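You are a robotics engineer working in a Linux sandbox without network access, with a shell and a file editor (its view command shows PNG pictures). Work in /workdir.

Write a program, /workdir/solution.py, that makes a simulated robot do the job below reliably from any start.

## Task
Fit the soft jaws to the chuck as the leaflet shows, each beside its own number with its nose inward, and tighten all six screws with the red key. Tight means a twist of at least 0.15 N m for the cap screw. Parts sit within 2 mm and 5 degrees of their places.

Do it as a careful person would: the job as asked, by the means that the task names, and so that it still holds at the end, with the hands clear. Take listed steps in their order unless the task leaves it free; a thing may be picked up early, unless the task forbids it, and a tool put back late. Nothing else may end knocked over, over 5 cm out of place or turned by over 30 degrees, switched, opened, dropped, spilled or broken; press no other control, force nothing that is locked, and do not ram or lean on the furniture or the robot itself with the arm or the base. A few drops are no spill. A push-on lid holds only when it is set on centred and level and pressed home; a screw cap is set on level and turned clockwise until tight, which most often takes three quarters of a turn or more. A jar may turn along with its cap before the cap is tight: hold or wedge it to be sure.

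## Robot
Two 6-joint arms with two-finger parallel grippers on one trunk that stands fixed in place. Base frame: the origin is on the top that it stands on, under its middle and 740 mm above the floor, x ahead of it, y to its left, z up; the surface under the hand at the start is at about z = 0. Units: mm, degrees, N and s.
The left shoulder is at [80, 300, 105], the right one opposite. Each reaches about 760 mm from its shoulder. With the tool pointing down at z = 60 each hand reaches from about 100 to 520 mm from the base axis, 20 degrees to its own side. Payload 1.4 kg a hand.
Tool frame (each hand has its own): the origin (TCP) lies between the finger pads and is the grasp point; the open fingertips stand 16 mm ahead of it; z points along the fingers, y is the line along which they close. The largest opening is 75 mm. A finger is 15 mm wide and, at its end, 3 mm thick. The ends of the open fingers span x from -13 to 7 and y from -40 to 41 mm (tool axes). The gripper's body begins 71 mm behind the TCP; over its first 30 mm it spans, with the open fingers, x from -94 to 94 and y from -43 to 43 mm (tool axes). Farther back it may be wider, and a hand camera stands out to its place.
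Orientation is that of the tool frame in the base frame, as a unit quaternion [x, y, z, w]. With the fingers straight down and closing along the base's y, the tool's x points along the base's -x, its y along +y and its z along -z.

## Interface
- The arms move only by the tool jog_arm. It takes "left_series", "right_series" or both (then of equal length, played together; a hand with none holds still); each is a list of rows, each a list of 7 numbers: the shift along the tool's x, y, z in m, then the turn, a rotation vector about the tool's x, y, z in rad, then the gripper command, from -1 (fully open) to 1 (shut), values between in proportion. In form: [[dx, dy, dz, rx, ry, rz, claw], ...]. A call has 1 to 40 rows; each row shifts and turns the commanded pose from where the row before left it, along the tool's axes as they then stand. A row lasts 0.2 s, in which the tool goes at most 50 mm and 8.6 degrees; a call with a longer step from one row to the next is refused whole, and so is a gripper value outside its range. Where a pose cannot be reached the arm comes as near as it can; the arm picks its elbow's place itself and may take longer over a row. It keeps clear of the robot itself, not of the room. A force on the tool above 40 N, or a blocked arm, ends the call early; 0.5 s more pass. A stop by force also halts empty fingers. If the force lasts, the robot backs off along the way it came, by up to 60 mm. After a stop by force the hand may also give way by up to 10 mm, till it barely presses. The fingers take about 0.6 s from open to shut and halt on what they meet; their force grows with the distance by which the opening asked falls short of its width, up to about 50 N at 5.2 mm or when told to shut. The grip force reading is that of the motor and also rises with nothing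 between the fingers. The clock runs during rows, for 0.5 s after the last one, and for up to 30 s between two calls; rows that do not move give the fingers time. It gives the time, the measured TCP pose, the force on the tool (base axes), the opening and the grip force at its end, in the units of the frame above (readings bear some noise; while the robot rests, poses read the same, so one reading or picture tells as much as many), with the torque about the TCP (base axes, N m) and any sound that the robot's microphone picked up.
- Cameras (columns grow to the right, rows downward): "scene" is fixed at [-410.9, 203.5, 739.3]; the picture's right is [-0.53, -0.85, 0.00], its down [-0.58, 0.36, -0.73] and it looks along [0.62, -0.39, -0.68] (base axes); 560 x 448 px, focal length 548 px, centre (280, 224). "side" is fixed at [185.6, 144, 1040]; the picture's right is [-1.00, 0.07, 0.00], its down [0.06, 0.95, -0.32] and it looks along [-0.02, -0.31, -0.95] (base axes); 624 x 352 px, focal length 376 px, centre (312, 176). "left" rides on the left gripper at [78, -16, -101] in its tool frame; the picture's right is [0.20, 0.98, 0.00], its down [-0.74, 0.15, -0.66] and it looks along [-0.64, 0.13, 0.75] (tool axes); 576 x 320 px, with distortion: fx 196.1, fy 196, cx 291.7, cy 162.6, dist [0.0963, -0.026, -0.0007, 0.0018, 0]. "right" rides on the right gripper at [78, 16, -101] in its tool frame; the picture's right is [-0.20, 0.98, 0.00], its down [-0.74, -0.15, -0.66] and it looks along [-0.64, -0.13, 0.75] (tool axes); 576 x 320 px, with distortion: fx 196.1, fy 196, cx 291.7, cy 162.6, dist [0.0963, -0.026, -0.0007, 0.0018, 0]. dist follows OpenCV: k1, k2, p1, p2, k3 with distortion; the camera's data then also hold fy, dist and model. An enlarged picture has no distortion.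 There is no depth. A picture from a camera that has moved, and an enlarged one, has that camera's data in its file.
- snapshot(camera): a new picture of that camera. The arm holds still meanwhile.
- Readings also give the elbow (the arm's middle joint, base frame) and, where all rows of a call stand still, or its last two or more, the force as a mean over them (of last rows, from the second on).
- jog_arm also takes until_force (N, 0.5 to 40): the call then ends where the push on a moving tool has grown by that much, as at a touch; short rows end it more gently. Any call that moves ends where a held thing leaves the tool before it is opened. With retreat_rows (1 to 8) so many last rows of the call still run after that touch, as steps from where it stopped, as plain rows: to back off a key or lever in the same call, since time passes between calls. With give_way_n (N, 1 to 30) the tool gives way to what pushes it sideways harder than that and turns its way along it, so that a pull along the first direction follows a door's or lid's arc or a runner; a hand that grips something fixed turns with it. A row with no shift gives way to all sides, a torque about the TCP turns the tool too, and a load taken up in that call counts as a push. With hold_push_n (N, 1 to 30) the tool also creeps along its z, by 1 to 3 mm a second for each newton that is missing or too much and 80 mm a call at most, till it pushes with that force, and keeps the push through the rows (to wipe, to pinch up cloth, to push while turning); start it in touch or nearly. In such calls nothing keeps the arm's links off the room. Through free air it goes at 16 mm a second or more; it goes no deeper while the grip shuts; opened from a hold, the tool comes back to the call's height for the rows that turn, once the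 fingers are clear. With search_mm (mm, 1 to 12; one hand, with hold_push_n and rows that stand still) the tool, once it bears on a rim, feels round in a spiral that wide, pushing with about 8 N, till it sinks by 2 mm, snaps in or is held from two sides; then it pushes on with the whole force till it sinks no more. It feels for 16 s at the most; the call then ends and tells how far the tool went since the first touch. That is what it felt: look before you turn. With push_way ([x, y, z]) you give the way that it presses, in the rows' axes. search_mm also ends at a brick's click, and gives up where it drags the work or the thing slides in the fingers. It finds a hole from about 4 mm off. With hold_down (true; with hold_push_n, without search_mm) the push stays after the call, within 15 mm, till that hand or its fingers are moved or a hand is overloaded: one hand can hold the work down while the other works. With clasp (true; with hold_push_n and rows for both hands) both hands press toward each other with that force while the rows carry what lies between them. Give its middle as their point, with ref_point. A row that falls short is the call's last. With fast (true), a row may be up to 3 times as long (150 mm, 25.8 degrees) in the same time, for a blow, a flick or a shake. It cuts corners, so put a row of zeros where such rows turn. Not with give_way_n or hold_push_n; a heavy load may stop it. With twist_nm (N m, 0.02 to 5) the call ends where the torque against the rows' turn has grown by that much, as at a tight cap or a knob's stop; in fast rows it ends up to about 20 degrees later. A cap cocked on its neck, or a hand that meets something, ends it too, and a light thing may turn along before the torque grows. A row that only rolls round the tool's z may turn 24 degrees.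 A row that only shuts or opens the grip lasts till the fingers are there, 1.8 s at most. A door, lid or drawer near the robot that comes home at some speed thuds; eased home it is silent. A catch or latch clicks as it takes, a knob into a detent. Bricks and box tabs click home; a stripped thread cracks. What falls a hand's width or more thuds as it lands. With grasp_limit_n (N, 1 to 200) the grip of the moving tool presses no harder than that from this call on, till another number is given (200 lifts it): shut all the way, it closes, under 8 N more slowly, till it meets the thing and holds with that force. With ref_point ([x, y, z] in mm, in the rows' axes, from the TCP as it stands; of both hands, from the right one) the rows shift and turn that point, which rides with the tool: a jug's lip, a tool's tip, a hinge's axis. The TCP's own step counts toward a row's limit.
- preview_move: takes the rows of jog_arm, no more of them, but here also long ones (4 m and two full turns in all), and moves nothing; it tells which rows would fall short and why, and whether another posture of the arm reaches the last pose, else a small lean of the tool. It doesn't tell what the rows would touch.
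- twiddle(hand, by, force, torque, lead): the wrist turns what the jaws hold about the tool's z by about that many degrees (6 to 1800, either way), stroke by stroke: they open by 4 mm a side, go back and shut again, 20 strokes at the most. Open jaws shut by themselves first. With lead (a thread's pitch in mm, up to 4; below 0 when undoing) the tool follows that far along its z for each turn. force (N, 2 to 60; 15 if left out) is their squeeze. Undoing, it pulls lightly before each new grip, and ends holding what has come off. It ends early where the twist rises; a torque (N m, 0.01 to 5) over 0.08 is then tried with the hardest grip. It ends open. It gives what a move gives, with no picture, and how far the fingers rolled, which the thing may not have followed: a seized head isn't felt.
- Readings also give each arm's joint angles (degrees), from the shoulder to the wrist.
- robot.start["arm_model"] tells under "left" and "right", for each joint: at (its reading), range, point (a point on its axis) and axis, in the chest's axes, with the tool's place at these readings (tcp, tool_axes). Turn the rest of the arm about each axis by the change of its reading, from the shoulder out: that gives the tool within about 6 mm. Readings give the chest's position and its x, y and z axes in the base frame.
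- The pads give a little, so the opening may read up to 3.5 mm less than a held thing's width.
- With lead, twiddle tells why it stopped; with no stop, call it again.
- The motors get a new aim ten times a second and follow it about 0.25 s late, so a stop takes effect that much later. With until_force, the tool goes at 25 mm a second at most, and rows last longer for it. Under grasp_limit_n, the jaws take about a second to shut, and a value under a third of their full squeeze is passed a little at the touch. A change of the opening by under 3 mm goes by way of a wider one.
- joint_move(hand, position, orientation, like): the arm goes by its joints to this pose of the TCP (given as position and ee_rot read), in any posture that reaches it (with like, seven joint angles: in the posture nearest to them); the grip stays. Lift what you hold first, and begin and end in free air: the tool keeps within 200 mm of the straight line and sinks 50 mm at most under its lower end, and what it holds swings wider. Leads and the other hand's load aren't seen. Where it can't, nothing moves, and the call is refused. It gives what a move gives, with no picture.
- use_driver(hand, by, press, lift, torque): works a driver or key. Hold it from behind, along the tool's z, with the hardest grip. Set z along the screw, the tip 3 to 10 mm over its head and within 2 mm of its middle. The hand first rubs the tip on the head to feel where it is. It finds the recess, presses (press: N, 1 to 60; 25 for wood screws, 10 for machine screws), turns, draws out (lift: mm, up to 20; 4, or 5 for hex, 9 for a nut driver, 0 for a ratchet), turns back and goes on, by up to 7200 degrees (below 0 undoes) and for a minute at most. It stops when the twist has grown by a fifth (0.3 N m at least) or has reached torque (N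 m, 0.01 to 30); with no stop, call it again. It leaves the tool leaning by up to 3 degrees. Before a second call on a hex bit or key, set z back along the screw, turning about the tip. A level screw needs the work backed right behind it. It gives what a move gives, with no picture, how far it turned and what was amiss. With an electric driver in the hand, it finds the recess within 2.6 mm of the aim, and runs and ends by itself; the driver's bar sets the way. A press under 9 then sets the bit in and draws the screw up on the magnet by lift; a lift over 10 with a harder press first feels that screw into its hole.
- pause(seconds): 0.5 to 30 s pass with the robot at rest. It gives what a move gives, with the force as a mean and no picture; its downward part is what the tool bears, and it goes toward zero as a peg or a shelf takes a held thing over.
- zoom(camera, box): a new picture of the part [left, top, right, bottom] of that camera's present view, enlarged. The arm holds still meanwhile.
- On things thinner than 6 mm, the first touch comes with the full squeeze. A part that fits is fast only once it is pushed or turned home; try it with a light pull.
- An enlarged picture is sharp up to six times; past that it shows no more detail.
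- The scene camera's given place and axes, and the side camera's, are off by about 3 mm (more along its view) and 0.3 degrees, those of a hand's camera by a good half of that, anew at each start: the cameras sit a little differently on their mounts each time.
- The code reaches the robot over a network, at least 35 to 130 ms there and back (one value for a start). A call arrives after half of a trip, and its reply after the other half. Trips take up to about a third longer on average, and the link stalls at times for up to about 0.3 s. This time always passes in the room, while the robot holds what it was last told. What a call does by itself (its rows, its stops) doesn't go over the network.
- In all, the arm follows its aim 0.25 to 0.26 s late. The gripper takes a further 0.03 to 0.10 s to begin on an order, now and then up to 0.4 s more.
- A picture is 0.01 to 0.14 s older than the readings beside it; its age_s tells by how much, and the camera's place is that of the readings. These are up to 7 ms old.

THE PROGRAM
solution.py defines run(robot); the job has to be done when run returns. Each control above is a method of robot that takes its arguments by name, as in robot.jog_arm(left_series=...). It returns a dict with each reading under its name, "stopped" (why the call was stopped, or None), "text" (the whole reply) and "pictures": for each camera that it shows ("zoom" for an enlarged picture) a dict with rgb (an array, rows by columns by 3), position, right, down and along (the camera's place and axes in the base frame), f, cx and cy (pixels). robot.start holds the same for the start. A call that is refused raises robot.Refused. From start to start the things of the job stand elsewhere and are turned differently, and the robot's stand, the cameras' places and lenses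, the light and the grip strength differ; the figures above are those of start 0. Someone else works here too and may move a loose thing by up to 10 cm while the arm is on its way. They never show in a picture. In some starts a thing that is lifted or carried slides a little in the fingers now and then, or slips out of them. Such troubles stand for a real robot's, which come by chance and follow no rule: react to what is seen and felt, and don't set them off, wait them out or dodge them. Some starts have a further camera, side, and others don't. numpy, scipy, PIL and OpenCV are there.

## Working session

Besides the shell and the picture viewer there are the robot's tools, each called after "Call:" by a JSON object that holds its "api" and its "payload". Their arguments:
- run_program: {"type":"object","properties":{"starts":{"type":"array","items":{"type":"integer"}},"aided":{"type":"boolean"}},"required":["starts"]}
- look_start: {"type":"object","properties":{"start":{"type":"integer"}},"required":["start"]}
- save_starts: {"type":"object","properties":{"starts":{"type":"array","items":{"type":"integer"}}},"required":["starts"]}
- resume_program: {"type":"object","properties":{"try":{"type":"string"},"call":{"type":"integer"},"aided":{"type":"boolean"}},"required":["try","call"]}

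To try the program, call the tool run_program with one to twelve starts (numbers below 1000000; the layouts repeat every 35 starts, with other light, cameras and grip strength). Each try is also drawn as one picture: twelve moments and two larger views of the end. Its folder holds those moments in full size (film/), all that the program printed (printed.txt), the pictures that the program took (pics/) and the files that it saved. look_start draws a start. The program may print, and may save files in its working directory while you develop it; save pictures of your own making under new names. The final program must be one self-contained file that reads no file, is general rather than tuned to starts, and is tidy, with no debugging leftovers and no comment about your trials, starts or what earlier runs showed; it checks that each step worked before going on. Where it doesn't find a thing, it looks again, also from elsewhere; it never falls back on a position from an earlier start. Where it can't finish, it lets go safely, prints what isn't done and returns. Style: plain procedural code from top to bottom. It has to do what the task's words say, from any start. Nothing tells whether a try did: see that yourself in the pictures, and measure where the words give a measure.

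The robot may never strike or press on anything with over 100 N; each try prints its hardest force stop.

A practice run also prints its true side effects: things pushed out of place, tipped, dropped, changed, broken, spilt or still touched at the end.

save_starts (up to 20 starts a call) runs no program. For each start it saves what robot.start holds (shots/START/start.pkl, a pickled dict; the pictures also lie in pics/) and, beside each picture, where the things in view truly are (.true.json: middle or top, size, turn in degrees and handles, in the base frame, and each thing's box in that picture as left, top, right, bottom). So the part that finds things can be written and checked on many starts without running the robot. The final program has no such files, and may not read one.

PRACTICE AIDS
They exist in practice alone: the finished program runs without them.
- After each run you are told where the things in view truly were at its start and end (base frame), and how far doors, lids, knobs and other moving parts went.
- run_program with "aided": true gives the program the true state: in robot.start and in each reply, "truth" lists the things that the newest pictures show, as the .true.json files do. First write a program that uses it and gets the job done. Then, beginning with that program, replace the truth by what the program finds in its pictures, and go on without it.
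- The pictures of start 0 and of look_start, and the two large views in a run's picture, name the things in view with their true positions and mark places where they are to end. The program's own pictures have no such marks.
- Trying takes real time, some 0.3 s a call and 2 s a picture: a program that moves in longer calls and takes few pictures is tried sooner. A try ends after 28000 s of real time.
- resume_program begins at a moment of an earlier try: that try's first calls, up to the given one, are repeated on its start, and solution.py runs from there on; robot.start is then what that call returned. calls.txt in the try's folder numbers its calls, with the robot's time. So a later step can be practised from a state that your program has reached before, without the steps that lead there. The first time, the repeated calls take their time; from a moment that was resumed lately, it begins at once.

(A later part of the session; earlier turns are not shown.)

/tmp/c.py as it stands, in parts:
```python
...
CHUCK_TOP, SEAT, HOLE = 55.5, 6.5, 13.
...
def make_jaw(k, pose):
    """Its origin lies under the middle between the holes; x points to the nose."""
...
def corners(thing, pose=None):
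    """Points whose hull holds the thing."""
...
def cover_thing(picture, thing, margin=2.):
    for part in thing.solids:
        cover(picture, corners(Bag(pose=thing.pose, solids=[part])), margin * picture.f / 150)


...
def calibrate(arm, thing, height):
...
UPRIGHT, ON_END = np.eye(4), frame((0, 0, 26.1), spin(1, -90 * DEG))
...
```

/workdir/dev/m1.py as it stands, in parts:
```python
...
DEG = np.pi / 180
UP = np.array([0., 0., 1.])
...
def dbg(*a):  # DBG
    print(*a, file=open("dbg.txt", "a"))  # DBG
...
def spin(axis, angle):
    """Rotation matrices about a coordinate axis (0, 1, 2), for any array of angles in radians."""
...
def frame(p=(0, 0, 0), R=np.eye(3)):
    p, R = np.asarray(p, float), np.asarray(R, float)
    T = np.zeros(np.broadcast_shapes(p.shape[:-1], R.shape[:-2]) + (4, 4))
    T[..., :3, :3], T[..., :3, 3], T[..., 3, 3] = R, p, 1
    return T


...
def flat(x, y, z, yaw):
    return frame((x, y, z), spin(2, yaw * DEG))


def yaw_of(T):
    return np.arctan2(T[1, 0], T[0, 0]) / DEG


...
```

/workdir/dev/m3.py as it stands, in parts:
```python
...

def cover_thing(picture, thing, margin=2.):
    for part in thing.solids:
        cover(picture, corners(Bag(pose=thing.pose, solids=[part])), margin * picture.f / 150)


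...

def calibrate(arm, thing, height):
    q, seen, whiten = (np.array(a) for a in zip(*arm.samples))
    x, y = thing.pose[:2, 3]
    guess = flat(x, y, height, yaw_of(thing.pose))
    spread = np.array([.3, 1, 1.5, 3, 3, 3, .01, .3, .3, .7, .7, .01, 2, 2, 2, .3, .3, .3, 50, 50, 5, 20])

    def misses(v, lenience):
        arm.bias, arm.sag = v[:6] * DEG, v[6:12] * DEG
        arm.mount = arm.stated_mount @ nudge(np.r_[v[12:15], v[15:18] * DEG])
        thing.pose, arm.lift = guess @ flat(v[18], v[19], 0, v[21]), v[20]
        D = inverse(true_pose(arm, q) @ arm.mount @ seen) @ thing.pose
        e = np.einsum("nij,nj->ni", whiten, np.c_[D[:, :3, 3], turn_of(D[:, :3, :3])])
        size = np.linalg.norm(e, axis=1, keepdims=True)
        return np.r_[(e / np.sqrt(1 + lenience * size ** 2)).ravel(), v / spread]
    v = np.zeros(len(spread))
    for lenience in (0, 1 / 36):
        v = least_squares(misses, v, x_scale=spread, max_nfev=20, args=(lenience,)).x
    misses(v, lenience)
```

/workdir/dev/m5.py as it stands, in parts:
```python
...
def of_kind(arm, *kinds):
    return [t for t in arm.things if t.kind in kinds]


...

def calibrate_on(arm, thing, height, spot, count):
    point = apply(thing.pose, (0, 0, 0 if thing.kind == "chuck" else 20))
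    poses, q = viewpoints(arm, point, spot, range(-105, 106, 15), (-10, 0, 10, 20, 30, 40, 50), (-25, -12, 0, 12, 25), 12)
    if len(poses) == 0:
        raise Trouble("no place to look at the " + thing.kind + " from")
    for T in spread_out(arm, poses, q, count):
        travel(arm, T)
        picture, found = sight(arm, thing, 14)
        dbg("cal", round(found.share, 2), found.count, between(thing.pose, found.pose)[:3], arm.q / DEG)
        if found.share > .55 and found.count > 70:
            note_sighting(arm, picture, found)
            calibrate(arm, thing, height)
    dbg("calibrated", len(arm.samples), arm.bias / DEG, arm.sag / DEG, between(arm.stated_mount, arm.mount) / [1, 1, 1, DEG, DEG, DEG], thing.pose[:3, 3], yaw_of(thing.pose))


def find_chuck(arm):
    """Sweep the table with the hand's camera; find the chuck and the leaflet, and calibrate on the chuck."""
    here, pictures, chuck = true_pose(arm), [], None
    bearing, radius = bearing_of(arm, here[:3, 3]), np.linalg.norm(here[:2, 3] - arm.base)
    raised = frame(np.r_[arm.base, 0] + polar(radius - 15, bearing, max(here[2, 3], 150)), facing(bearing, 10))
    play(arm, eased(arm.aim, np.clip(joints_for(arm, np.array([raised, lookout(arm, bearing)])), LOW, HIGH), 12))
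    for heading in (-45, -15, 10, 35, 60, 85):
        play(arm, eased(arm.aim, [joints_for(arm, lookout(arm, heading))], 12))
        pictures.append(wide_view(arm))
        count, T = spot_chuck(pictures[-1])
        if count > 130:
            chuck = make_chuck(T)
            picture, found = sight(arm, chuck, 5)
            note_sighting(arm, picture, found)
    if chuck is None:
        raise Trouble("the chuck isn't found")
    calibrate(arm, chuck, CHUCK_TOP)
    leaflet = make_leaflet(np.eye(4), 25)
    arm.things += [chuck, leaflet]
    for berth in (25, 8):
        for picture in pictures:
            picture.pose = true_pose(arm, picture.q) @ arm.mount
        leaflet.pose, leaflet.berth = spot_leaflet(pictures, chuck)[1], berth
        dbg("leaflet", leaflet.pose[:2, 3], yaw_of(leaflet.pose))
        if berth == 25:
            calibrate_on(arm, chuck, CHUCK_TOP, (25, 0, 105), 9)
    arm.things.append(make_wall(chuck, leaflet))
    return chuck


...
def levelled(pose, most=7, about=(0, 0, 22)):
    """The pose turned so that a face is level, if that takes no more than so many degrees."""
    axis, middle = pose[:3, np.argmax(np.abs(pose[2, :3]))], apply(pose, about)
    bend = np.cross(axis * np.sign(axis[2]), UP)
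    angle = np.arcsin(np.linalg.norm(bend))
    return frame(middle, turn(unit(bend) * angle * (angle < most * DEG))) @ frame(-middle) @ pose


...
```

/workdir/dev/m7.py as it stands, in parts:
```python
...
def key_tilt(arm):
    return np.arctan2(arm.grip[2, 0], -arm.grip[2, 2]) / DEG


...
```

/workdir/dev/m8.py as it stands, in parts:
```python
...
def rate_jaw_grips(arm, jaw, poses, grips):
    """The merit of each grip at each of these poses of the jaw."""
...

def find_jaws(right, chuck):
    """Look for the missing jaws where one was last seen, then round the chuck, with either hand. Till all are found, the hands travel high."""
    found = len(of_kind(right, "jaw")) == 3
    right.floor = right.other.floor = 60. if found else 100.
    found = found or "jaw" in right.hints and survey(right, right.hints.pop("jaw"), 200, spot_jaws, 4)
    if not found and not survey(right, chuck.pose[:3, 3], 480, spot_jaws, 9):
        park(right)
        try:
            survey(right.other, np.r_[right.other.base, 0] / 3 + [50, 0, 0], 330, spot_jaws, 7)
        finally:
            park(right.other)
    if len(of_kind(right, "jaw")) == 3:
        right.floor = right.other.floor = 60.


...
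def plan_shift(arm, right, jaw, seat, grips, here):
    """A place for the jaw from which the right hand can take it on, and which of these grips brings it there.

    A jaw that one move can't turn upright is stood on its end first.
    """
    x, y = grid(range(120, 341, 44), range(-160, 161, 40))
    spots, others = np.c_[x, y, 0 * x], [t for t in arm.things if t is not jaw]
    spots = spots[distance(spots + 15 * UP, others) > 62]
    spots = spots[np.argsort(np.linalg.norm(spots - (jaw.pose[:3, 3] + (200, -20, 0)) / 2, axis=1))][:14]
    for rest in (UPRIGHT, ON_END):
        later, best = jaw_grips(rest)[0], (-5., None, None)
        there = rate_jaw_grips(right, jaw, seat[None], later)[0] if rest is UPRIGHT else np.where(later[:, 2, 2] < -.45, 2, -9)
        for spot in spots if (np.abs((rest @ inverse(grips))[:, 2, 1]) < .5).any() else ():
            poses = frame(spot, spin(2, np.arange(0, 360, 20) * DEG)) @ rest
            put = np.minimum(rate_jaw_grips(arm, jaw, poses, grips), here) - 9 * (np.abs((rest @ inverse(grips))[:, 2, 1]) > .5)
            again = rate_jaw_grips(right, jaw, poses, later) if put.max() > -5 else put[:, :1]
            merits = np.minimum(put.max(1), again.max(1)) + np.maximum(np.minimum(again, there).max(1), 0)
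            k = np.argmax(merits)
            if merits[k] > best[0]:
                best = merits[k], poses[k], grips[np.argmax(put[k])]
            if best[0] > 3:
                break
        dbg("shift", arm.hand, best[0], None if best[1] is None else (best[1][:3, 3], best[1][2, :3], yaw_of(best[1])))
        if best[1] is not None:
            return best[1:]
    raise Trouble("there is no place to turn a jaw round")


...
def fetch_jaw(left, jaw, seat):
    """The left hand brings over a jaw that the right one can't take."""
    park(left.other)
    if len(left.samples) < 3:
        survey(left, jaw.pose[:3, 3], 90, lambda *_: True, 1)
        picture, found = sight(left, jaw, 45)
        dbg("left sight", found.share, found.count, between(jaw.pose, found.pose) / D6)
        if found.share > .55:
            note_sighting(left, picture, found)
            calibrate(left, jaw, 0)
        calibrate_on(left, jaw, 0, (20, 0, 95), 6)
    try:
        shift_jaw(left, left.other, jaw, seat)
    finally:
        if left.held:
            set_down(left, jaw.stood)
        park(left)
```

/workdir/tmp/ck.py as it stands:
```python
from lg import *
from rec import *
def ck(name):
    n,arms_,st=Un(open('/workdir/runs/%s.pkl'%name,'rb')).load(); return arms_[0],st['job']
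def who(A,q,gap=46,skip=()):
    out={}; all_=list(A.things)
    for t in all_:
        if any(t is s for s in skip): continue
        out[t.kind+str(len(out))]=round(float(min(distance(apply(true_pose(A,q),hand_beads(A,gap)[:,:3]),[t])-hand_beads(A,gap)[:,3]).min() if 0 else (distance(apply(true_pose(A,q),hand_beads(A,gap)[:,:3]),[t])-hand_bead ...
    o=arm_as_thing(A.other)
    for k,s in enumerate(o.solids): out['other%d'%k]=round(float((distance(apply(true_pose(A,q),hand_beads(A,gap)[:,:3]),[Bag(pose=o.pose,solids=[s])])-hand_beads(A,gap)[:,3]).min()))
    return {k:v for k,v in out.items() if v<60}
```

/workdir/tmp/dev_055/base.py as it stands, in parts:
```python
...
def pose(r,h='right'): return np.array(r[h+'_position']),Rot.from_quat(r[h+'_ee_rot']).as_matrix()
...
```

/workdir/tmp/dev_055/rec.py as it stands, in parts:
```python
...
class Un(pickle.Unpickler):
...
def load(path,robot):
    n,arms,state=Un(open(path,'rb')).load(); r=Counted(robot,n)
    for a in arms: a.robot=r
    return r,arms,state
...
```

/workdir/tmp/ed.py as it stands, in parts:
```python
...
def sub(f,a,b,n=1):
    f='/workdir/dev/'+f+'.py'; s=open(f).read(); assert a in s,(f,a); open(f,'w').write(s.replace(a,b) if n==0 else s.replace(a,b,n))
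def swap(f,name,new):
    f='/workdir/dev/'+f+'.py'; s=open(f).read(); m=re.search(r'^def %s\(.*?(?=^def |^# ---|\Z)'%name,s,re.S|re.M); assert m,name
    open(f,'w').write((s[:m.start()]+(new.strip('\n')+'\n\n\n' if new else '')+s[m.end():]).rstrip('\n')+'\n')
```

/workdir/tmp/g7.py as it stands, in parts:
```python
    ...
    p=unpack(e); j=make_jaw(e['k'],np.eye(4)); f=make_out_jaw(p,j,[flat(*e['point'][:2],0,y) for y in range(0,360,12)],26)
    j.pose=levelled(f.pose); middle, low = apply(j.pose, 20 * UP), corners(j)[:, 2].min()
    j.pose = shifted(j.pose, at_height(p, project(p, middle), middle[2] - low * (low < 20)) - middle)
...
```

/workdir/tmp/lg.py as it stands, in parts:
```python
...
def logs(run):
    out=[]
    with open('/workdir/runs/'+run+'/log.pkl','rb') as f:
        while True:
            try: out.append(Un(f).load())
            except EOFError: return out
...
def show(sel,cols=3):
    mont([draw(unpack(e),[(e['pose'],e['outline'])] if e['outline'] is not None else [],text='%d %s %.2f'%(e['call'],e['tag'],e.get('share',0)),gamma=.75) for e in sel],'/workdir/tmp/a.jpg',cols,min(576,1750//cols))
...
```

```bash
cd /workdir/tmp; python - <<'E'
from ed import *
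sub('m8','''        there = rate_jaw_grips(right, jaw, seat[None], later)[0] if rest is UPRIGHT else np.where(later[:, 2, 2] < -.45, 2, -9)
''','')
sub('m8','''            poses = frame(spot, spin(2, np.arange(0, 360, 20) * DEG)) @ rest
''','''            upright = frame(spot, spin(2, np.arange(0, 360, 20) * DEG))
            poses, there = upright @ rest, rate_jaw_grips(right, jaw, seat[None] if rest is UPRIGHT else upright, later).max(0)
''')
sub('m8','''    find_jaws(right, chuck)
    plans''','''    find_jaws(right, chuck)
    of_kind(right, "leaflet")[0].berth = 8 - 2 * min(failures, 6)
    plans''')
sub('m8','calibrate(left, jaw, 0)','calibrate(left, jaw)')
sub('m8','calibrate_on(left, jaw, 0, (20','calibrate_on(left, jaw, (20')
sub('m5','def calibrate_on(arm, thing, height, spot, count):','def calibrate_on(arm, thing, spot, count):')
sub('m5','calibrate(arm, thing, height)','calibrate(arm, thing)')
sub('m5','calibrate(arm, chuck, CHUCK_TOP)','calibrate(arm, chuck)')
sub('m5','calibrate_on(arm, chuck, CHUCK_TOP, (25','calibrate_on(arm, chuck, (25')
s=open('/workdir/dev/m5.py').read()
import re
m=re.search(r'^def levelled\(.*?(?=^def )',s,re.S|re.M); code=m.group(0)
swap('m5','levelled','')
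sub('m3','def cover_thing(',code+'def cover_thing(')
sub('m3','def calibrate(arm, thing, height):','def calibrate(arm, thing):')
sub('m3','''    x, y = thing.pose[:2, 3]
    guess = flat(x, y, height, yaw_of(thing.pose))
''','''    level = levelled(thing.pose, 60)
    place = level[:3, 3] - corners(thing, level)[:, 2].min() * UP
''')
sub('m3','thing.pose, arm.lift = guess @ flat(v[18], v[19], 0, v[21]), v[20]','thing.pose, arm.lift = flat(*place + [v[18], v[19], 0], v[21]) @ frame(R=level[:3, :3]), v[20]')
E
grep -n "calibrate" /workdir/dev/m*.py | grep -v dbg; rm dbg.txt; timeout 560 python g7.py | grep -v "^ *\[" | head -8
cat > g8.py <<'E'
from ck import *
A,job=ck('053_start91/s0'); print(A.bias/DEG,A.lift,job.chuck.pose.round(3)); calibrate(A,job.chuck); print(A.bias/DEG,A.lift,job.chuck.pose.round(3))
E
python g8.py; cat build.py
```

```text
/workdir/dev/m3.py:168:def calibrate(arm, thing):
/workdir/dev/m5.py:138:def calibrate_on(arm, thing, spot, count):
/workdir/dev/m5.py:149:            calibrate(arm, thing)
/workdir/dev/m5.py:154:    """Sweep the table with the hand's camera; find the chuck and the leaflet, and calibrate on the chuck."""
/workdir/dev/m5.py:169:    calibrate(arm, chuck)
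/workdir/dev/m5.py:178:            calibrate_on(arm, chuck, (25, 0, 105), 9)
/workdir/dev/m8.py:194:            calibrate(left, jaw)
/workdir/dev/m8.py:195:        calibrate_on(left, jaw, (20, 0, 95), 6)
053_start91 [('chuck', None, None, array([ 237., -351.,   56.])), ('leaflet', None, None, array([ 527., -374.,    0.])), ('jaw', 0, True, array([ 292., -351.,   62.])), ('jaw', 2, False, array([ 252., -186.,    0.])), ('block', None, None, array([ 231., -574.,    0.])), ('key', None, None, array([ 291., -727.,   10.]))] None {'jaw': array([ 275.39, -233.47,   91.67])}
pick 1.7798463103924698 direct -9.0 0.0
 to [252.  -80.   26.1] [1. 0. 0.] q pick [ 67.26 -17.47 145.66  36.38  37.47  68.09] q put [ 22.54  29.72 106.86  69.93 -43.38  50.72] tool in jaw [27.5   0.    9.64] [-0.64  0.    0.77] [0. 1. 0.] 5.2
pick 2.0 direct -9.0 0.0
 to [252. -40.   0.] [0. 0. 1.] q pick [ 80.27  32.   103.51  73.19  40.93 -48.09] q put [  35.96   20.72  105.93   62.75  -39.13 -108.4 ] tool in jaw [27.5  -0.   20.36] [-0.64  0.   -0.77] [-0. -1. -0.] 2.6
pick 2.0 direct 1.5174849826154755 0.0
053_start54 [('chuck', None, None, array([ 318., -110.,   56.])), ('leaflet', None, None, array([531., -11.,   0.])), ('jaw', 0, True, array([357., -72.,  62.])), ('jaw', 1, True, array([265., -96.,  62.])), ('key', None, None, array([ 612., -334.,   10.])), ('block', None, None, array([ 467., -272.,    0.]))] None {'jaw': array([ 326.84, -107.56,  104.16])}
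pick -9.000000000000627 direct -9.000000000000627 0.0
[-0.   -0.33 -0.47  2.96  0.52  0.32] -9.10050937742666 [[   1.      0.      0.    236.6 ]
 [  -0.      1.      0.   -350.64]
 [   0.      0.      1.     55.5 ]
 [   0.      0.      0.      1.  ]]
[-0.   -0.33 -0.47  2.96  0.52  0.32] -9.100538020110728 [[   1.      0.      0.    236.6 ]
 [  -0.      1.      0.   -350.64]
 [   0.      0.      1.     55.5 ]
 [   0.      0.      0.      1.  ]]
"""build.py clean | build.py dbg "<drive arguments>" [extra code file]"""
import re,sys,ast
def merged():
    parts=[]
    for k in range(1,11):
        s=open('/workdir/dev/m%d.py'%k).read()
        parts.append(re.sub(r'^from m\d+ import \*\n+','',s).strip('\n'))
    return '\n\n\n'.join(parts)+'\n'
s=merged()
if sys.argv[1]=='clean':
    s=''.join(l for l in s.splitlines(True) if '# DBG' not in l and not l.strip().startswith('dbg('))
    s=open('/workdir/dev/head.txt').read()+s
    out=sys.argv[2] if len(sys.argv)>2 else '/workdir/solution.py'
else:
    s+='\n\n'+open('/workdir/dev/rec.py').read().replace('from m10 import *\n','')
    if len(sys.argv)>3: s+='\n'+open(sys.argv[3]).read()
    s+='\ndef run(robot): drive(robot,%s)\n'%sys.argv[2]
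    out='/workdir/solution.py'
ast.parse(s); open(out,'w').write(s); print(out,len(s.splitlines()),'lines')
```

```bash
cd /workdir/tmp; grep -n "key hover\|== step" /workdir/runs/053_start64/dbg.txt | head -24; for r in 91 54 57 81 70; do grep "== step" /workdir/runs/053_start$r/dbg.txt | sed -n '2,5p;9,11p' | awk -v r=$r '{printf "%s: s%s c%s; ", r,$3,$5}'; echo; done; python - <<'E'
from ck import *
A,job=ck('053_start64/s15'); k=A.held; print(k.kind,k.home,key_tilt(A))
for e in logs('053_start64'):
    if e['tag']=='key' and e['call']<480: print(e['call'],round(e['share'],2),e['pose'][:3,3],yaw_of(e['pose']),e['pose'][2,:3])
E
```

```text
54:== step 0 call 83 at 117 s cpu 12 sim 87
64:== step 1 call 104 at 157 s cpu 12 sim 116
74:== step 2 call 126 at 203 s cpu 13 sim 148
84:== step 3 call 148 at 248 s cpu 13 sim 180
96:== step 4 call 178 at 297 s cpu 15 sim 231
108:== step 5 call 210 at 337 s cpu 16 sim 280
120:== step 6 call 240 at 374 s cpu 18 sim 324
133:== step 7 call 270 at 412 s cpu 19 sim 367
145:== step 8 call 297 at 443 s cpu 20 sim 405
157:== step 9 call 325 at 481 s cpu 21 sim 448
158:key hover 0.0 70.0 0.9147286821705426 118 [ 8.98  3.08 -1.19 -0.06  0.12 -0.33] [0.84 0.16 0.09 0.11 0.2  0.16]
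269:== step 10 call 525 at 939 s cpu 38 sim 791
359:== step 11 call 654 at 1233 s cpu 43 sim 1068
431:== step 12 call 760 at 1492 s cpu 47 sim 1292
506:== step 13 call 870 at 1843 s cpu 52 sim 1516
584:== step 14 call 989 at 2153 s cpu 58 sim 1747
655:== step 15 call 1086 at 2501 s cpu 61 sim 1957
666:== step 16 call 1127 at 2585 s cpu 62 sim 2018
691:== step 17 call 1187 at 2715 s cpu 69 sim 2101
692:== step 18 call 1187 at 2715 s cpu 69 sim 2101
91: s1 c128; 91: s2 c141; 91: s3 c156; 91: s4 c256; 91: s8 c532; 91: s9 c601; 91: s10 c669; 
54: s1 c170; 54: s2 c194; 54: s3 c206; 54: s4 c297; 54: s8 c598; 54: s9 c662; 54: s10 c754; 
57: s1 c169; 57: s2 c193; 57: s3 c287; 57: s4 c346; 57: s8 c734; 57: s9 c826; 57: s10 c917; 
81: s1 c105; 81: s2 c126; 81: s3 c160; 81: s4 c182; 81: s8 c328; 81: s9 c357; 81: s10 c361; 
70: s1 c94; 70: s2 c115; 70: s3 c137; 70: s4 c143; 70: s8 c214; 70: s9 c219; 70: s10 c224; 
key [[   0.71    0.7     0.    751.42]
 [  -0.7     0.71    0.   -468.68]
 [   0.      0.      1.     37.44]
 [   0.      0.      0.      1.  ]] 38.70100145613758
44 0.16 [ 416.31 -310.36    9.08] 30.247766396159353 [-0.03 -0.02  1.  ]
45 0.28 [ 417.11 -338.57    8.74] -55.297654988991745 [-0.01  0.01  1.  ]
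46 0.19 [ 344.75 -209.29   10.39] -57.92620729088777 [ 0. -0.  1.]
53 0.97 [ 722.42 -432.54    6.58] -44.38855309313686 [-0. -0.  1.]
328 0.91 [ 721.95 -431.82    8.81] -44.72162049927545 [-0. -0.  1.]
333 0.73 [ 723.38 -434.22   10.45] -44.97975553377812 [ 0.01 -0.01  1.  ]
334 0.65 [ 747.96 -463.43   32.12] -44.441817107615314 [ 0.38 -0.04  0.92]
334 0.65 [ 747.98 -463.48   32.1 ] -44.37876027172194 [ 0.38 -0.04  0.92]
334 0.58 [ 728.19 -438.73   11.97] -43.99894763086088 [-0.01  0.01  1.  ]
334 0.57 [ 727.73 -438.48   11.99] -43.938845341174364 [-0.02  0.01  1.  ]
334 0.6 [ 728.19 -439.41   11.7 ] -44.05764392253497 [ 0.01 -0.    1.  ]
334 0.62 [ 722.87 -434.04   10.46] -44.61117958312564 [-0.   -0.01  1.  ]
334 0.63 [ 722.78 -433.9    10.49] -44.57248948857749 [-0.01 -0.01  1.  ]
334 0.62 [ 722.7  -433.77   10.52] -44.52615794749285 [-0.01 -0.01  1.  ]
334 0.62 [ 722.66 -433.74   10.53] -44.488244302475515 [-0.01 -0.01  1.  ]
334 0.61 [ 722.69 -433.73   10.53] -44.499604220072136 [-0.01 -0.01  1.  ]
334 0.61 [ 722.66 -433.68   10.55] -44.494527897117116 [-0.01 -0.01  1.  ]
336 0.5 [ 748.07 -462.56   32.63] -44.59807839364675 [ 0.41 -0.04  0.91]
337 0.67 [ 751.82 -469.17   37.73] -43.77753615439253 [ 0.51 -0.07  0.85]
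337 0.68 [ 751.72 -469.07   37.67] -43.75946325331731 [ 0.51 -0.07  0.86]
337 0.7 [ 751.42 -468.68   37.44] -43.85453362109828 [ 0.51 -0.07  0.86]
337 0.69 [ 750.86 -468.08   37.01] -43.77372783591129 [ 0.51 -0.07  0.86]
337 0.66 [ 752.15 -469.07   35.29] -43.50848499240121 [ 0.43 -0.05  0.9 ]
337 0.67 [ 752.29 -469.23   35.27] -43.40119598037599 [ 0.43 -0.05  0.9 ]
337 0.65 [ 747.55 -463.77   33.07] -43.89020225956459 [ 0.42 -0.06  0.91]
337 0.63 [ 747.54 -463.79   33.05] -43.81552676635953 [ 0.42 -0.06  0.91]
337 0.56 [ 733.66 -446.63   11.58] -44.64245866555061 [ 0.16 -0.02  0.99]
337 0.56 [ 733.6  -446.61   11.63] -44.57674421517719 [ 0.16 -0.02  0.99]
337 0.64 [ 727.33 -440.52   10.34] -45.26148661361214 [ 0.13 -0.03  0.99]
340 0.38 [ 743.3  -463.38   82.3 ] -44.50351602120457 [ 0.4  -0.06  0.91]
341 0.47 [ 776.22 -488.43  101.99] -41.219590213464265 [ 0.73 -0.07  0.68]
341 0.55 [ 775.33 -487.91   92.73] -43.09470662023075 [ 0.65 -0.06  0.75]
341 0.57 [ 749.64 -469.5    86.62] -42.95807166995205 [ 0.53 -0.08  0.85]
341 0.68 [ 747.72 -467.3    85.4 ] -42.5689981395508 [ 0.49 -0.09  0.87]
341 0.66 [ 750.77 -470.63   87.65] -42.24214967967189 [ 0.49 -0.08  0.87]
341 0.65 [ 750.83 -470.55   87.53] -42.47556337929491 [ 0.48 -0.08  0.87]
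341 0.71 [ 743.79 -462.26   83.82] -43.8036644997747 [ 0.45 -0.07  0.89]
341 0.58 [ 749.37 -468.74   85.85] -42.61133277138532 [ 0.45 -0.07  0.89]
341 0.71 [ 744.99 -463.62   82.92] -42.91935765173445 [ 0.4  -0.07  0.92]
341 0.59 [ 741.65 -460.39   64.73] -45.10414577107161 [ 0.17 -0.04  0.98]
341 0.6 [ 740.6  -459.04   64.54] -44.84131416834345 [ 0.16 -0.04  0.99]
343 0.45 [ 744.49 -462.25   83.27] -42.69262703522749 [ 0.43 -0.07  0.9 ]
353 0.36 [ 450.03 -264.36  112.22] 15.315638789842161 [-0.11  0.    0.99]
354 0.35 [ 487.   -261.56  117.04] 14.592728838795976 [ 0.17 -0.02  0.98]
354 0.33 [ 484.41 -262.04  116.82] 14.684487699173555 [ 0.18 -0.02  0.98]
354 0.39 [ 478.72 -263.32  116.02] 14.521295134660416 [ 0.13 -0.02  0.99]
354 0.33 [ 472.92 -264.43  115.54] 14.702179074336396 [ 0.09 -0.02  1.  ]
354 0.43 [ 453.62 -268.68  111.22] 15.018539933467213 [-0.07 -0.03  1.  ]
354 0.44 [ 457.15 -267.93  110.64] 14.76664961351456 [-0.06 -0.02  1.  ]
354 0.56 [ 446.03 -270.21  112.87] 15.086977559447083 [-0.11 -0.04  0.99]
354 0.6 [ 447.64 -270.48  112.47] 14.751075159327444 [-0.12 -0.06  0.99]
354 0.67 [ 448.1  -270.28  110.09] 15.846657210432749 [-0.21 -0.04  0.98]
354 0.67 [ 448.02 -270.31  110.09] 15.913337007100006 [-0.21 -0.04  0.98]
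354 0.6 [ 448.54 -270.04  109.99] 14.387995740739894 [-0.21 -0.03  0.98]
356 0.51 [ 448.42 -270.58  110.65] 15.256501329586895 [-0.18 -0.04  0.98]
366 0.41 [ 447.51 -264.27  112.6 ] 15.416576710069435 [-0.11 -0.01  0.99]
367 0.33 [ 486.73 -260.24  117.5 ] 14.968505263876919 [ 0.2  -0.02  0.98]
367 0.33 [ 494.46 -259.53  117.13] 13.319990230968145 [ 0.2  -0.03  0.98]
367 0.35 [ 477.12 -262.6   117.26] 14.94605832982713 [ 0.16 -0.03  0.99]
367 0.33 [ 476.91 -262.89  114.04] 14.640831514872612 [ 0.13 -0.03  0.99]
367 0.38 [ 469.53 -264.57  108.48] 15.3365985291521 [-0.01 -0.02  1.  ]
367 0.52 [ 456.22 -267.    112.37] 15.623805739427413 [-0.1  -0.02  0.99]
367 0.46 [ 455.42 -267.36  110.53] 15.36379819831187 [-0.07 -0.03  1.  ]
367 0.56 [ 444.1  -269.39  113.52] 15.5522160599645 [-0.1  -0.04  0.99]
367 0.64 [ 444.26 -269.98  110.31] 15.964504971791817 [-0.22 -0.04  0.98]
367 0.63 [ 443.78 -270.08  110.22] 16.06296386453117 [-0.22 -0.04  0.97]
367 0.59 [ 443.86 -270.11  109.48] 16.414982583044008 [-0.27 -0.03  0.96]
369 0.52 [ 444.45 -270.4   110.81] 15.466718369988556 [-0.2  -0.05  0.98]
379 0.39 [ 447.99 -264.04  113.43] 15.612779509087634 [-0.1  -0.    0.99]
380 0.33 [ 483.82 -261.28  118.06] 14.936189201872194 [ 0.18 -0.02  0.98]
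380 0.33 [ 481.06 -262.    117.74] 14.9250084094902 [ 0.16 -0.02  0.99]
380 0.38 [ 477.29 -262.74  117.41] 15.05437245475339 [ 0.14 -0.02  0.99]
380 0.34 [ 473.88 -263.71  113.75] 14.901139469335392 [ 0.08 -0.02  1.  ]
380 0.41 [ 461.95 -266.15  110.33] 15.591140457391868 [-0.03 -0.02  1.  ]
380 0.41 [ 458.23 -266.96  111.59] 15.06220869623018 [-0.05 -0.03  1.  ]
380 0.45 [ 457.84 -267.13  111.63] 14.686186272464974 [-0.05 -0.03  1.  ]
380 0.44 [ 446.98 -268.87  113.82] 14.792588390285754 [-0.1  -0.02  0.99]
380 0.64 [ 437.73 -271.35  110.58] 16.053435308487717 [-0.27 -0.03  0.96]
380 0.64 [ 435.55 -271.72  110.42] 16.15043059844365 [-0.3  -0.03  0.95]
380 0.52 [ 422.4  -274.03  103.85] 14.816283804764582 [-0.38 -0.02  0.92]
382 0.56 [ 443.83 -269.76  111.79] 15.51244940108564 [-0.18 -0.04  0.98]
386 0.49 [ 449.86 -180.8   103.27] 65.54924481566955 [0.02 0.   1.  ]
387 0.41 [ 469.44 -149.5   105.32] 66.1007039201 [0.2  0.04 0.98]
387 0.42 [ 465.26 -157.54  105.31] 65.9062866742931 [0.17 0.02 0.99]
387 0.59 [ 464.49 -160.45  105.62] 65.84074332349057 [ 0.14 -0.02  0.99]
387 0.66 [ 452.85 -175.64  104.11] 66.18968171592837 [ 0.09 -0.01  1.  ]
387 0.58 [ 460.21 -167.58  102.  ] 66.99940446647989 [-0.02  0.    1.  ]
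387 0.79 [ 448.93 -182.57   89.66] 65.41820392071061 [-0.02 -0.    1.  ]
387 0.79 [ 448.91 -182.61   89.66] 65.53183151926582 [-0.02 -0.    1.  ]
387 0.63 [ 442.49 -193.33   92.62] 66.97191701083078 [-0.29  0.03  0.96]
387 0.64 [ 435.13 -206.46   95.88] 66.79541891494326 [-0.28  0.03  0.96]
387 0.82 [ 431.61 -213.42   95.9 ] 66.81594805881986 [-0.33  0.03  0.94]
387 0.67 [ 441.96 -194.61   90.51] 65.39676697042647 [-0.33  0.02  0.94]
389 0.82 [ 429.2  -217.99   98.41] 67.65766869512572 [-0.4   0.04  0.91]
395 0.69 [ 453.58 -174.12  103.53] 65.44527519811747 [ 0.09 -0.    1.  ]
396 0.7 [ 464.91 -155.04  106.68] 65.64475447728442 [ 0.18 -0.01  0.98]
396 0.7 [ 465.09 -154.84  106.85] 65.57441449982404 [ 0.15 -0.01  0.99]
396 0.8 [ 454.29 -173.28  103.76] 65.81223935859184 [ 0.08 -0.01  1.  ]
396 0.81 [ 454.26 -173.32  103.75] 65.78510659574306 [ 0.08 -0.01  1.  ]
396 0.81 [ 454.27 -173.31  103.79] 65.8064388275324 [ 0.08 -0.01  1.  ]
396 0.81 [ 454.28 -173.29  103.83] 65.89041913079183 [ 0.08 -0.01  1.  ]
396 0.81 [ 454.27 -173.32  103.85] 65.91031416914362 [ 0.07 -0.01  1.  ]
396 0.81 [ 454.25 -173.35  103.84] 65.8975151357046 [ 0.07 -0.01  1.  ]
396 0.81 [ 454.19 -173.43  103.89] 65.94007376398976 [ 0.07 -0.    1.  ]
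396 0.7 [ 448.53 -182.62  100.52] 66.38368200612598 [-0.05  0.01  1.  ]
396 0.53 [ 440.32 -197.07   94.48] 65.09894977128285 [-0.14  0.01  0.99]
398 0.61 [ 452.37 -177.19  103.5 ] 65.87206323424125 [ 0.05 -0.01  1.  ]
404 0.62 [ 453.12 -176.55  104.64] 65.81564613457077 [ 0.05 -0.01  1.  ]
405 0.7 [ 467.99 -150.91  108.85] 65.89398750529924 [ 0.23 -0.02  0.97]
405 0.67 [ 458.87 -166.44  105.66] 65.42181080586853 [ 0.18 -0.02  0.98]
405 0.81 [ 453.14 -176.21  105.23] 66.6596202427781 [0.02 0.   1.  ]
405 0.8 [ 453.17 -176.16  105.27] 66.71262958910835 [0.01 0.   1.  ]
405 0.81 [ 453.14 -176.2   105.27] 66.69949509168993 [0.01 0.   1.  ]
405 0.8 [ 453.2  -176.12  105.29] 66.72223698380553 [0.01 0.   1.  ]
405 0.8 [ 453.05 -176.34  105.24] 66.6591525693953 [0.01 0.   1.  ]
405 0.82 [ 453.17 -176.15  105.25] 66.65862092010552 [0.01 0.   1.  ]
405 0.81 [ 453.05 -176.33  105.29] 66.71651249095561 [0.01 0.   1.  ]
405 0.68 [ 448.87 -183.23  101.69] 66.4683694885943 [-0.05  0.01  1.  ]
405 0.6 [ 448.87 -183.15  101.18] 66.43186014956261 [-0.05  0.01  1.  ]
407 0.65 [ 453.46 -176.48  104.77] 66.23342488077908 [ 0.04 -0.01  1.  ]
408 0.57 [ 471.64 -144.15  126.23] 67.50626376072856 [ 0.34 -0.03  0.94]
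408 0.65 [ 464.9  -155.92  107.45] 66.64152643562369 [ 0.17 -0.02  0.99]
408 0.63 [ 458.13 -167.6   105.21] 66.18757860623853 [ 0.14 -0.01  0.99]
408 0.75 [ 454.15 -174.44  105.24] 66.86670754882857 [ 0.03 -0.    1.  ]
408 0.75 [ 454.16 -174.47  105.16] 66.75195438015085 [ 0.04 -0.    1.  ]
408 0.74 [ 454.16 -174.41  105.31] 66.99311979543472 [ 0.03 -0.    1.  ]
408 0.77 [ 454.19 -174.37  105.31] 67.01069886754885 [ 0.03 -0.    1.  ]
408 0.78 [ 454.14 -174.47  105.3 ] 67.01247937034792 [ 0.03 -0.    1.  ]
408 0.76 [ 454.13 -174.51  105.24] 66.90704505169384 [ 0.03 -0.    1.  ]
408 0.76 [ 454.12 -174.5   105.29] 66.97296567378021 [ 0.03 -0.    1.  ]
408 0.79 [ 454.07 -174.6   105.26] 66.94540980782857 [ 0.03 -0.    1.  ]
414 0.59 [ 445.72 -186.5   104.23] 45.67581502041845 [-0.05  0.01  1.  ]
415 0.58 [ 478.73 -159.47  124.74] 46.38201427903957 [ 0.33 -0.02  0.94]
415 0.6 [ 478.67 -159.46  124.61] 46.1936492812058 [ 0.33 -0.02  0.94]
415 0.65 [ 460.51 -174.35  105.23] 44.54209623400745 [ 0.18 -0.01  0.98]
415 0.64 [ 460.51 -174.36  105.22] 44.616610030519986 [ 0.19 -0.01  0.98]
415 0.93 [ 447.15 -184.86  104.67] 46.30673439107193 [-0.04  0.02  1.  ]
415 0.92 [ 447.13 -184.9   104.69] 46.35767899174055 [-0.05  0.02  1.  ]
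415 0.92 [ 447.03 -184.94  104.69] 46.3416568069949 [-0.05  0.02  1.  ]
415 0.93 [ 447.08 -184.91  104.69] 46.33079680825207 [-0.05  0.02  1.  ]
415 0.93 [ 447.02 -184.95  104.69] 46.334934109104886 [-0.05  0.02  1.  ]
415 0.92 [ 447.01 -184.98  104.69] 46.366376682384 [-0.05  0.02  1.  ]
415 0.91 [ 446.93 -185.03  104.66] 46.345245477194666 [-0.05  0.02  1.  ]
417 0.58 [ 446.03 -185.78  104.78] 45.99404083323372 [-0.07  0.02  1.  ]
423 0.67 [ 452.11 -177.84  103.95] 45.974412539994645 [0.04 0.   1.  ]
424 0.56 [ 481.95 -152.96  125.68] 45.59501129423444 [0.31 0.01 0.95]
424 0.59 [ 470.27 -163.11  108.24] 45.74424235269888 [ 0.31 -0.03  0.95]
424 0.82 [ 452.59 -177.86  104.29] 46.46762052197054 [0.02 0.   1.  ]
424 0.82 [ 453.29 -177.31  104.33] 46.45428780787377 [0.03 0.   1.  ]
424 0.81 [ 452.55 -177.87  104.31] 46.4875377607644 [0.02 0.   1.  ]
424 0.87 [ 450.16 -179.74  104.01] 46.02417600681332 [0.01 0.   1.  ]
424 0.86 [ 450.63 -179.37  104.11] 46.19351368307602 [0.01 0.   1.  ]
424 0.86 [ 449.96 -179.87  103.99] 46.02586967947639 [0.01 0.   1.  ]
424 0.84 [ 449.9  -179.93  104.05] 46.10502739970487 [0.   0.01 1.  ]
424 0.7 [ 444.55 -183.97  102.55] 47.00143551477783 [-0.11  0.02  0.99]
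424 0.72 [ 443.83 -184.53  102.67] 47.0296757379865 [-0.11  0.03  0.99]
426 0.58 [ 449.63 -180.22  103.75] 45.961176431388886 [0.01 0.   1.  ]
442 1.0 [ 451.46 -182.68   94.8 ] -13.97801014976992 [-0.    0.01  1.  ]
446 0.97 [ 452.53 -182.38  108.46] 76.15582796826159 [ 0.01 -0.01  1.  ]
453 1.0 [ 451.14 -181.58  106.08] 75.99599733406038 [0. 0. 1.]
460 1.0 [ 450.24 -181.21  104.7 ] 75.66869050897593 [0. 0. 1.]
467 0.98 [ 451.27 -181.65  103.65] 75.97576460293271 [ 0. -0.  1.]
474 0.98 [ 450.5  -182.44  103.51] 75.79150288587319 [-0.  0.  1.]
```

```bash
cd /workdir/tmp; cat > x20.py <<'E'
def fix(A,job):
    A.daring=A.other.daring=0
    for t in A.things:
        if t.kind=='jaw': t.outline=make_jaw(t.number,t.pose).outline
        if t.kind=='key': t.astray=False
def seated(A,job): return sum(j.placed for j in of_kind(A,'jaw'))==3
def one_screw(A,job):
    fix(A,job)
    for h in job.holes[1:]: h.tight=True
CASES={'053_start91/s3':dict(until=seated,prep=fix,most_bad=8),'053_start54/s3':dict(until=seated,prep=fix,most_bad=8),
       '053_start57/s1':dict(until=seated,prep=fix,most_bad=5),'053_start57/s3':dict(until=seated,prep=fix,most_bad=5),'053_start70/s3':dict(until=lambda A,job:all(h.screw for h in job.holes),prep=fix,most_bad=5),
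       '053_start81/s9':dict(until=lambda A,job:all(h.screw for h in job.holes),prep=fix,most_bad=5),'053_start64/s9':dict(prep=one_screw,most_bad=4)}
def case(robot):
    def miss(name):
        r=Un(open('/workdir/runs/'+name+'.pkl','rb')).load()[1][0].reading
        return np.linalg.norm(np.array(r['right_position'])-robot.start['right_position'])
    name=min(CASES,key=miss); print(name,miss(name)); return dict(resume=name,**CASES[name])
E
python build.py dbg "**case(robot)" x20.py
```

```text
/workdir/solution.py 2355 lines
```

Call:
{"api": "resume_program", "payload": {"try": "053_start91", "call": 156}}

```text
start 91: the program ran to its end; ended at 543 s after 296 calls; force stops 0; side effects: none; picture: runs/056_start91/film.png
truly, at the start (base frame, mm): soft jaw middle [308.0, -128.0, 15.0], turned 21.0 degrees; soft jaw middle [348.0, -23.0, 15.0], turned 174.0 degrees; soft jaw middle [251.0, -187.0, 15.0], turned 7.0 degrees; cap screw middle [215.0, -525.0, 24.0], turned 0.0 degrees; cap screw middle [182.0, -602.0, 16.0], turned 159.0 degrees; cap screw middle [60.0, -677.0, 18.0], turned 160.0 degrees; cap screw middle [332.0, -490.0, 18.0], turned -13.0 degrees; cap screw middle [330.0, -566.0, 18.0], turned -104.0 degrees; cap screw middle [374.0, -613.0, 18.0], turned 139.0 degrees; t-handle hex key middle [300.0, -720.0, 65.0], turned -90.0 degrees; g clamp middle [610.0, 180.0, 13.0], turned -105.0 degrees; chuck leaflet middle [532.0, -371.0, 133.0], turned -81.0 degrees; duct tape middle [620.0, 640.0, 24.0], turned -90.0 degrees
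truly, at the end (base frame, mm): soft jaw middle [292.0, -350.0, 77.0], turned 0.0 degrees; soft jaw middle [297.0, -115.0, 15.0], turned -6.0 degrees; soft jaw middle [222.0, -390.0, 77.0], turned -120.0 degrees; cap screw middle [182.0, -602.0, 16.0], turned 159.0 degrees; cap screw middle [60.0, -677.0, 18.0], turned 160.0 degrees; cap screw middle [332.0, -490.0, 18.0], turned -13.0 degrees; cap screw middle [330.0, -566.0, 18.0], turned -104.0 degrees; cap screw middle [374.0, -613.0, 18.0], turned 139.0 degrees; chuck leaflet middle [532.0, -371.0, 133.0], turned -81.0 degrees
053_start91/s3 0.31622776601683794
Trying again: the jaw isn't where it was seen
Trying again: the jaw isn't where it was seen
Trying again: the jaw isn't where it was seen
Trying again: the jaw isn't where it was seen
Trying again: the jaw isn't where it was seen
Trying again: the jaw isn't where it was seen
Trying again: the jaw isn't where it was seen
Trying again: the jaw isn't where it was seen
Trying again: the jaw isn't where it was seen
Not done: 1 jaws aren't fitted, 6 screws aren't in and 6 aren't tight.
```

```bash
ls /workdir/runs | tail -3
```

```text
054_start70
055_start70
056_start91
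```

```bash
cd /workdir/tmp; grep -v "lookout" /workdir/runs/056_start91/dbg.txt | cut -c1-220 | head -70
```

```text
      jaw fits 1 [(0.15, 10), (0.14, 11), (0.16, 14)] [ 190.69 -481.19   -8.78] [-0.07  0.    1.  ] -96
      jaw fits 1 [(0.22, 20), (0.12, 14), (0.14, 16)] [ 532.11 -162.22   -2.81] [0.02 0.05 1.  ] -176
      jaw fits 1 [(0.21, 19), (0.12, 18), (0.14, 21)] [ 390.37 -183.1    -5.45] [ 0.02 -0.    1.  ] 175
      jaw fits 1 [(0.28, 15), (0.17, 9), (0.18, 13)] [ 260.41 -478.71   -6.04] [ 0.04 -0.    1.  ] 122
      jaw fits 1 [(0.26, 24), (0.16, 16), (0.23, 26)] [ 280.71 -770.02    7.31] [ 0.03 -0.03  1.  ] 94
      jaw fits 1 [(0.19, 16), (0.13, 13), (0.12, 13)] [ 270.52 -601.01    3.23] [ 0.07 -0.06  1.  ] 96
      jaw fits 1 [(0.24, 22), (0.16, 20), (0.17, 20)] [ 194.68 -515.15    3.75] [0.03 0.   1.  ] 77
      jaw fits 1 [(0.24, 29), (0.3, 36), (0.29, 42), (0.85, 73), (0.7, 59), (0.42, 51), (0.61, 25)] [ 233.97 -136.27   30.11] [ 0.01 -0.   -1.  ] 174
jaw! 1 [ 233.68 -136.27   30.  ] [ 0. -0. -1.]
jaw merits 2 1.11 1.11
jaw merits 1 1.64 -9.0
      jaw fits 2 [(0.95, 86), (0.95, 86), (0.68, 78), (0.25, 31), (0.42, 36), (0.37, 38), (0.25, 30)] [ 252.85 -184.47    0.7 ] [ 0.01 -0.01  1.  ] -173
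jaw hover 0.95 86 [-0.56 -1.46  0.7  -0.46 -0.61 -0.02]
grasp jaw 25.9 50.2
in hand 0.94 59 [-0.96 -1.06 -0.89 -0.51 -0.21 -0.04] gap 25.9
in hand 0.95 59 [ 0.13 -0.1   0.09 -0.03 -0.06  0.26] gap 25.9
chuck 0.93 112 [ 0.82 -1.78  0.75 -0.17  0.22 -0.33]
   down [ 1.12  0.15 -1.09  0.06 -0.3   0.09]
   rubbed [ 0.26  0.25 -0.98  0.15 -0.22  0.28]
      jaw fits 2 [(0.98, 89), (0.98, 89), (0.68, 78), (0.43, 49), (0.53, 42), (0.31, 37), (0.31, 37)] [ 209.32 -399.59   62.27] [-0. -0.  1.] 59
seated 0.98 0.97 [-0.06 -0.27 -0.82 -0.24 -0.2  -0.41]
== step 4 call 200 at 54 s cpu 3 sim 225
jaw merits 1 2.0 -9.0
shift right -5.0 None
shift right 3.0669704881364837 (array([208. , -80. ,  26.1]), array([1., 0., 0.]), np.float64(140.0))
      jaw fits 1 [(0.8, 44), (0.84, 46), (0.52, 37)] [ 241.86 -135.97   25.11] [-0.02  0.01 -1.  ] 175
TROUBLE the jaw isn't where it was seen
== step 5 call 204 at 59 s cpu 4 sim 235
      jaw fits 1 [(0.47, 57), (0.19, 28), (0.4, 58)] [ 229.83 -131.19    4.63] [ 0.05 -0.03  1.  ] 172
      jaw fits 1 [(0.24, 31), (0.15, 20), (0.21, 31)] [ 190.28 -521.28    2.32] [0.03 0.03 1.  ] 36
      jaw fits 1 [(0.15, 18), (0.18, 24), (0.13, 19)] [ 184.25 -468.53   -0.94] [0.07 0.04 1.  ] 2
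      jaw fits 1 [(0.34, 31), (0.23, 25), (0.19, 22)] [ 236.66 -478.38    3.17] [-0.04 -0.02  1.  ] 111
      jaw fits 1 [(0.26, 24), (0.14, 17), (0.24, 28), (0.3, 23), (0.18, 14)] [ 190.   -509.71   25.46] [-0.01 -0.01 -1.  ] 0
      jaw fits 1 [(0.2, 27), (0.17, 22), (0.19, 25), (0.13, 16), (0.24, 29), (0.23, 23), (0.24, 18)] [ 187.75 -498.52    0.71] [-0.   -0.03  1.  ] 0
      jaw fits 1 [(0.19, 17), (0.14, 20), (0.13, 15)] [ 388.59 -179.86   -5.03] [0.05 0.   1.  ] 157
      jaw fits 1 [(0.16, 15), (0.1, 9), (0.17, 19)] [ 299.43 -661.65    4.3 ] [0.04 0.02 1.  ] -88
      jaw fits 1 [(0.24, 22), (0.16, 19), (0.17, 19)] [ 193.96 -518.37    2.21] [-0.04  0.01  1.  ] 78
      jaw fits 1 [(0.26, 24), (0.09, 11), (0.27, 31), (0.92, 11), (0.92, 11), (1.0, 10), (1.0, 10)] [ 233.27 -548.67   76.61] [-0.66 -0.68 -0.33] -135
      jaw fits 1 [(0.39, 47), (0.24, 29), (0.36, 44), (0.89, 73), (0.79, 65), (0.38, 46), (0.42, 51)] [ 233.64 -136.19   28.65] [ 0.01 -0.01 -1.  ] 175
jaw! 1 [ 233.36 -137.5    30.  ] [ 0. -0. -1.]
jaw merits 1 1.86 -9.0
shift right -5.0 None
shift right 3.0669704881364837 (array([208. , -80. ,  26.1]), array([1., 0., 0.]), np.float64(140.0))
      jaw fits 1 [(0.31, 17), (0.13, 7), (0.24, 17)] [ 250.6  -114.91   34.6 ] [ 0.03  0.01 -1.  ] 170
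TROUBLE the jaw isn't where it was seen
== step 6 call 233 at 85 s cpu 9 sim 266
      jaw fits 1 [(0.23, 29), (0.15, 20), (0.19, 27)] [ 189.57 -502.71   11.27] [0.05 0.03 1.  ] 40
      jaw fits 1 [(0.15, 14), (0.15, 22), (0.17, 20)] [ 260.18 -472.18    2.74] [-0.1  -0.01  0.99] -79
      jaw fits 1 [(0.29, 26), (0.18, 22), (0.25, 28)] [ 267.53 -105.2    -8.09] [ 0.03 -0.01  1.  ] 130
      jaw fits 1 [(0.21, 26), (0.12, 12), (0.19, 28)] [ 240.01 -488.73   -1.02] [-0.04  0.08  1.  ] -62
      jaw fits 1 [(0.31, 28), (0.11, 14), (0.27, 31)] [ 186.17 -470.31   -9.18] [ 0.05 -0.02  1.  ] 93
      jaw fits 1 [(0.29, 37), (0.14, 18), (0.22, 27)] [ 193.81 -527.31    3.75] [ 0.  -0.1  1. ] 13
      jaw fits 1 [(0.21, 19), (0.08, 9), (0.14, 16)] [ 540.73 -163.41   -8.63] [0.04 0.06 1.  ] -177
      jaw fits 1 [(0.18, 16), (0.13, 19), (0.19, 22)] [ 389.21 -183.48   -4.76] [-0.05 -0.01  1.  ] -3
      jaw fits 1 [(0.25, 22), (0.1, 12), (0.25, 29)] [ 305.05 -114.37   -7.05] [0.04 0.06 1.  ] -9
      jaw fits 1 [(0.21, 18), (0.15, 11), (0.19, 20)] [ 180.6  -600.75  -10.83] [ 0.02 -0.01  1.  ] 84
      jaw fits 1 [(0.19, 23), (0.21, 14), (0.15, 22)] [ 302.   -672.78   -5.36] [ 0.   -0.03  1.  ] 109
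      jaw fits 1 [(0.23, 21), (0.12, 15), (0.25, 29), (0.27, 14), (0.27, 14), (0.15, 14), (0.15, 14)] [ 308.53 -739.22   -1.09] [-0.03 -0.01  1.  ] -86
      jaw fits 1 [(0.19, 23), (0.16, 19), (0.17, 25)] [ 189.27 -614.32   -4.45] [-0.01  0.02  1.  ] 118
      jaw fits 1 [(0.18, 16), (0.09, 13), (0.14, 16)] [ 266.78 -613.68    8.09] [ 0.02 -0.01  1.  ] 103
      jaw fits 1 [(0.12, 11), (0.08, 11), (0.1, 11)] [ 268.87 -508.36   -6.72] [ 0.01 -0.    1.  ] 115
      jaw fits 1 [(0.47, 57), (0.19, 28), (0.4, 59), (0.81, 70), (0.56, 59), (0.41, 50), (0.37, 45)] [ 297.49 -116.09   29.89] [ 0.03 -0.01 -1.  ] 174
jaw! 1 [ 296.84 -116.4    30.  ] [ 0. -0. -1.]
jaw merits 1 1.88 -9.0
shift right -5.0 None
shift right 3.0669704881364837 (array([208. , -80. ,  26.1]), array([1., 0., 0.]), np.float64(140.0))
      jaw fits 1 [(0.85, 47), (0.31, 17), (0.54, 38)] [ 300.25 -113.43   29.12] [ 0.01  0.02 -1.  ] 173
TROUBLE the jaw isn't where it was seen
== step 7 call 269 at 115 s cpu 16 sim 299
      jaw fits 1 [(0.23, 31), (0.06, 9), (0.2, 31), (0.18, 27), (0.14, 19), (0.15, 21), (0.16, 23)] [270.45 328.71  -3.59] [0.06 0.03 1.  ] 177
```

```bash
cd /workdir/tmp; grep -B1 "TROUBLE" /workdir/runs/056_start91/dbg.txt | grep fits | cut -c1-160; python - <<'E'
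from ck import *
L=logs('056_start91'); import re
calls=[int(m) for m in re.findall(r'== step \d+ call (\d+)',open('/workdir/runs/056_start91/dbg.txt').read())][1:]
sel=[[e for e in L if e['tag']=='jaw' and e['call']<=c][-1] for c in calls]
show(sel[:9],3)
E
```

```text
      jaw fits 1 [(0.8, 44), (0.84, 46), (0.52, 37)] [ 241.86 -135.97   25.11] [-0.02  0.01 -1.  ] 175
      jaw fits 1 [(0.31, 17), (0.13, 7), (0.24, 17)] [ 250.6  -114.91   34.6 ] [ 0.03  0.01 -1.  ] 170
      jaw fits 1 [(0.85, 47), (0.31, 17), (0.54, 38)] [ 300.25 -113.43   29.12] [ 0.01  0.02 -1.  ] 173
      jaw fits 1 [(0.82, 45), (0.29, 16), (0.51, 36)] [ 300.43 -113.27   28.85] [ 0.01  0.02 -1.  ] 174
      jaw fits 1 [(0.87, 48), (0.67, 37), (0.56, 40)] [ 299.91 -113.34   28.74] [ 0.01  0.02 -1.  ] 173
      jaw fits 1 [(0.85, 47), (0.85, 47), (0.52, 37)] [ 322.84 -119.55   28.13] [-0.   -0.01 -1.  ] 173
      jaw fits 1 [(0.82, 45), (0.33, 18), (0.52, 37)] [ 300.54 -113.41   28.85] [ 0.01  0.04 -1.  ] 173
      jaw fits 1 [(0.89, 49), (0.29, 16), (0.55, 39)] [ 300.81 -113.56   28.89] [ 0.01  0.03 -1.  ] 173
      jaw fits 1 [(0.85, 47), (0.4, 22), (0.56, 40)] [ 300.48 -113.56   29.16] [ 0.01  0.02 -1.  ] 173
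```

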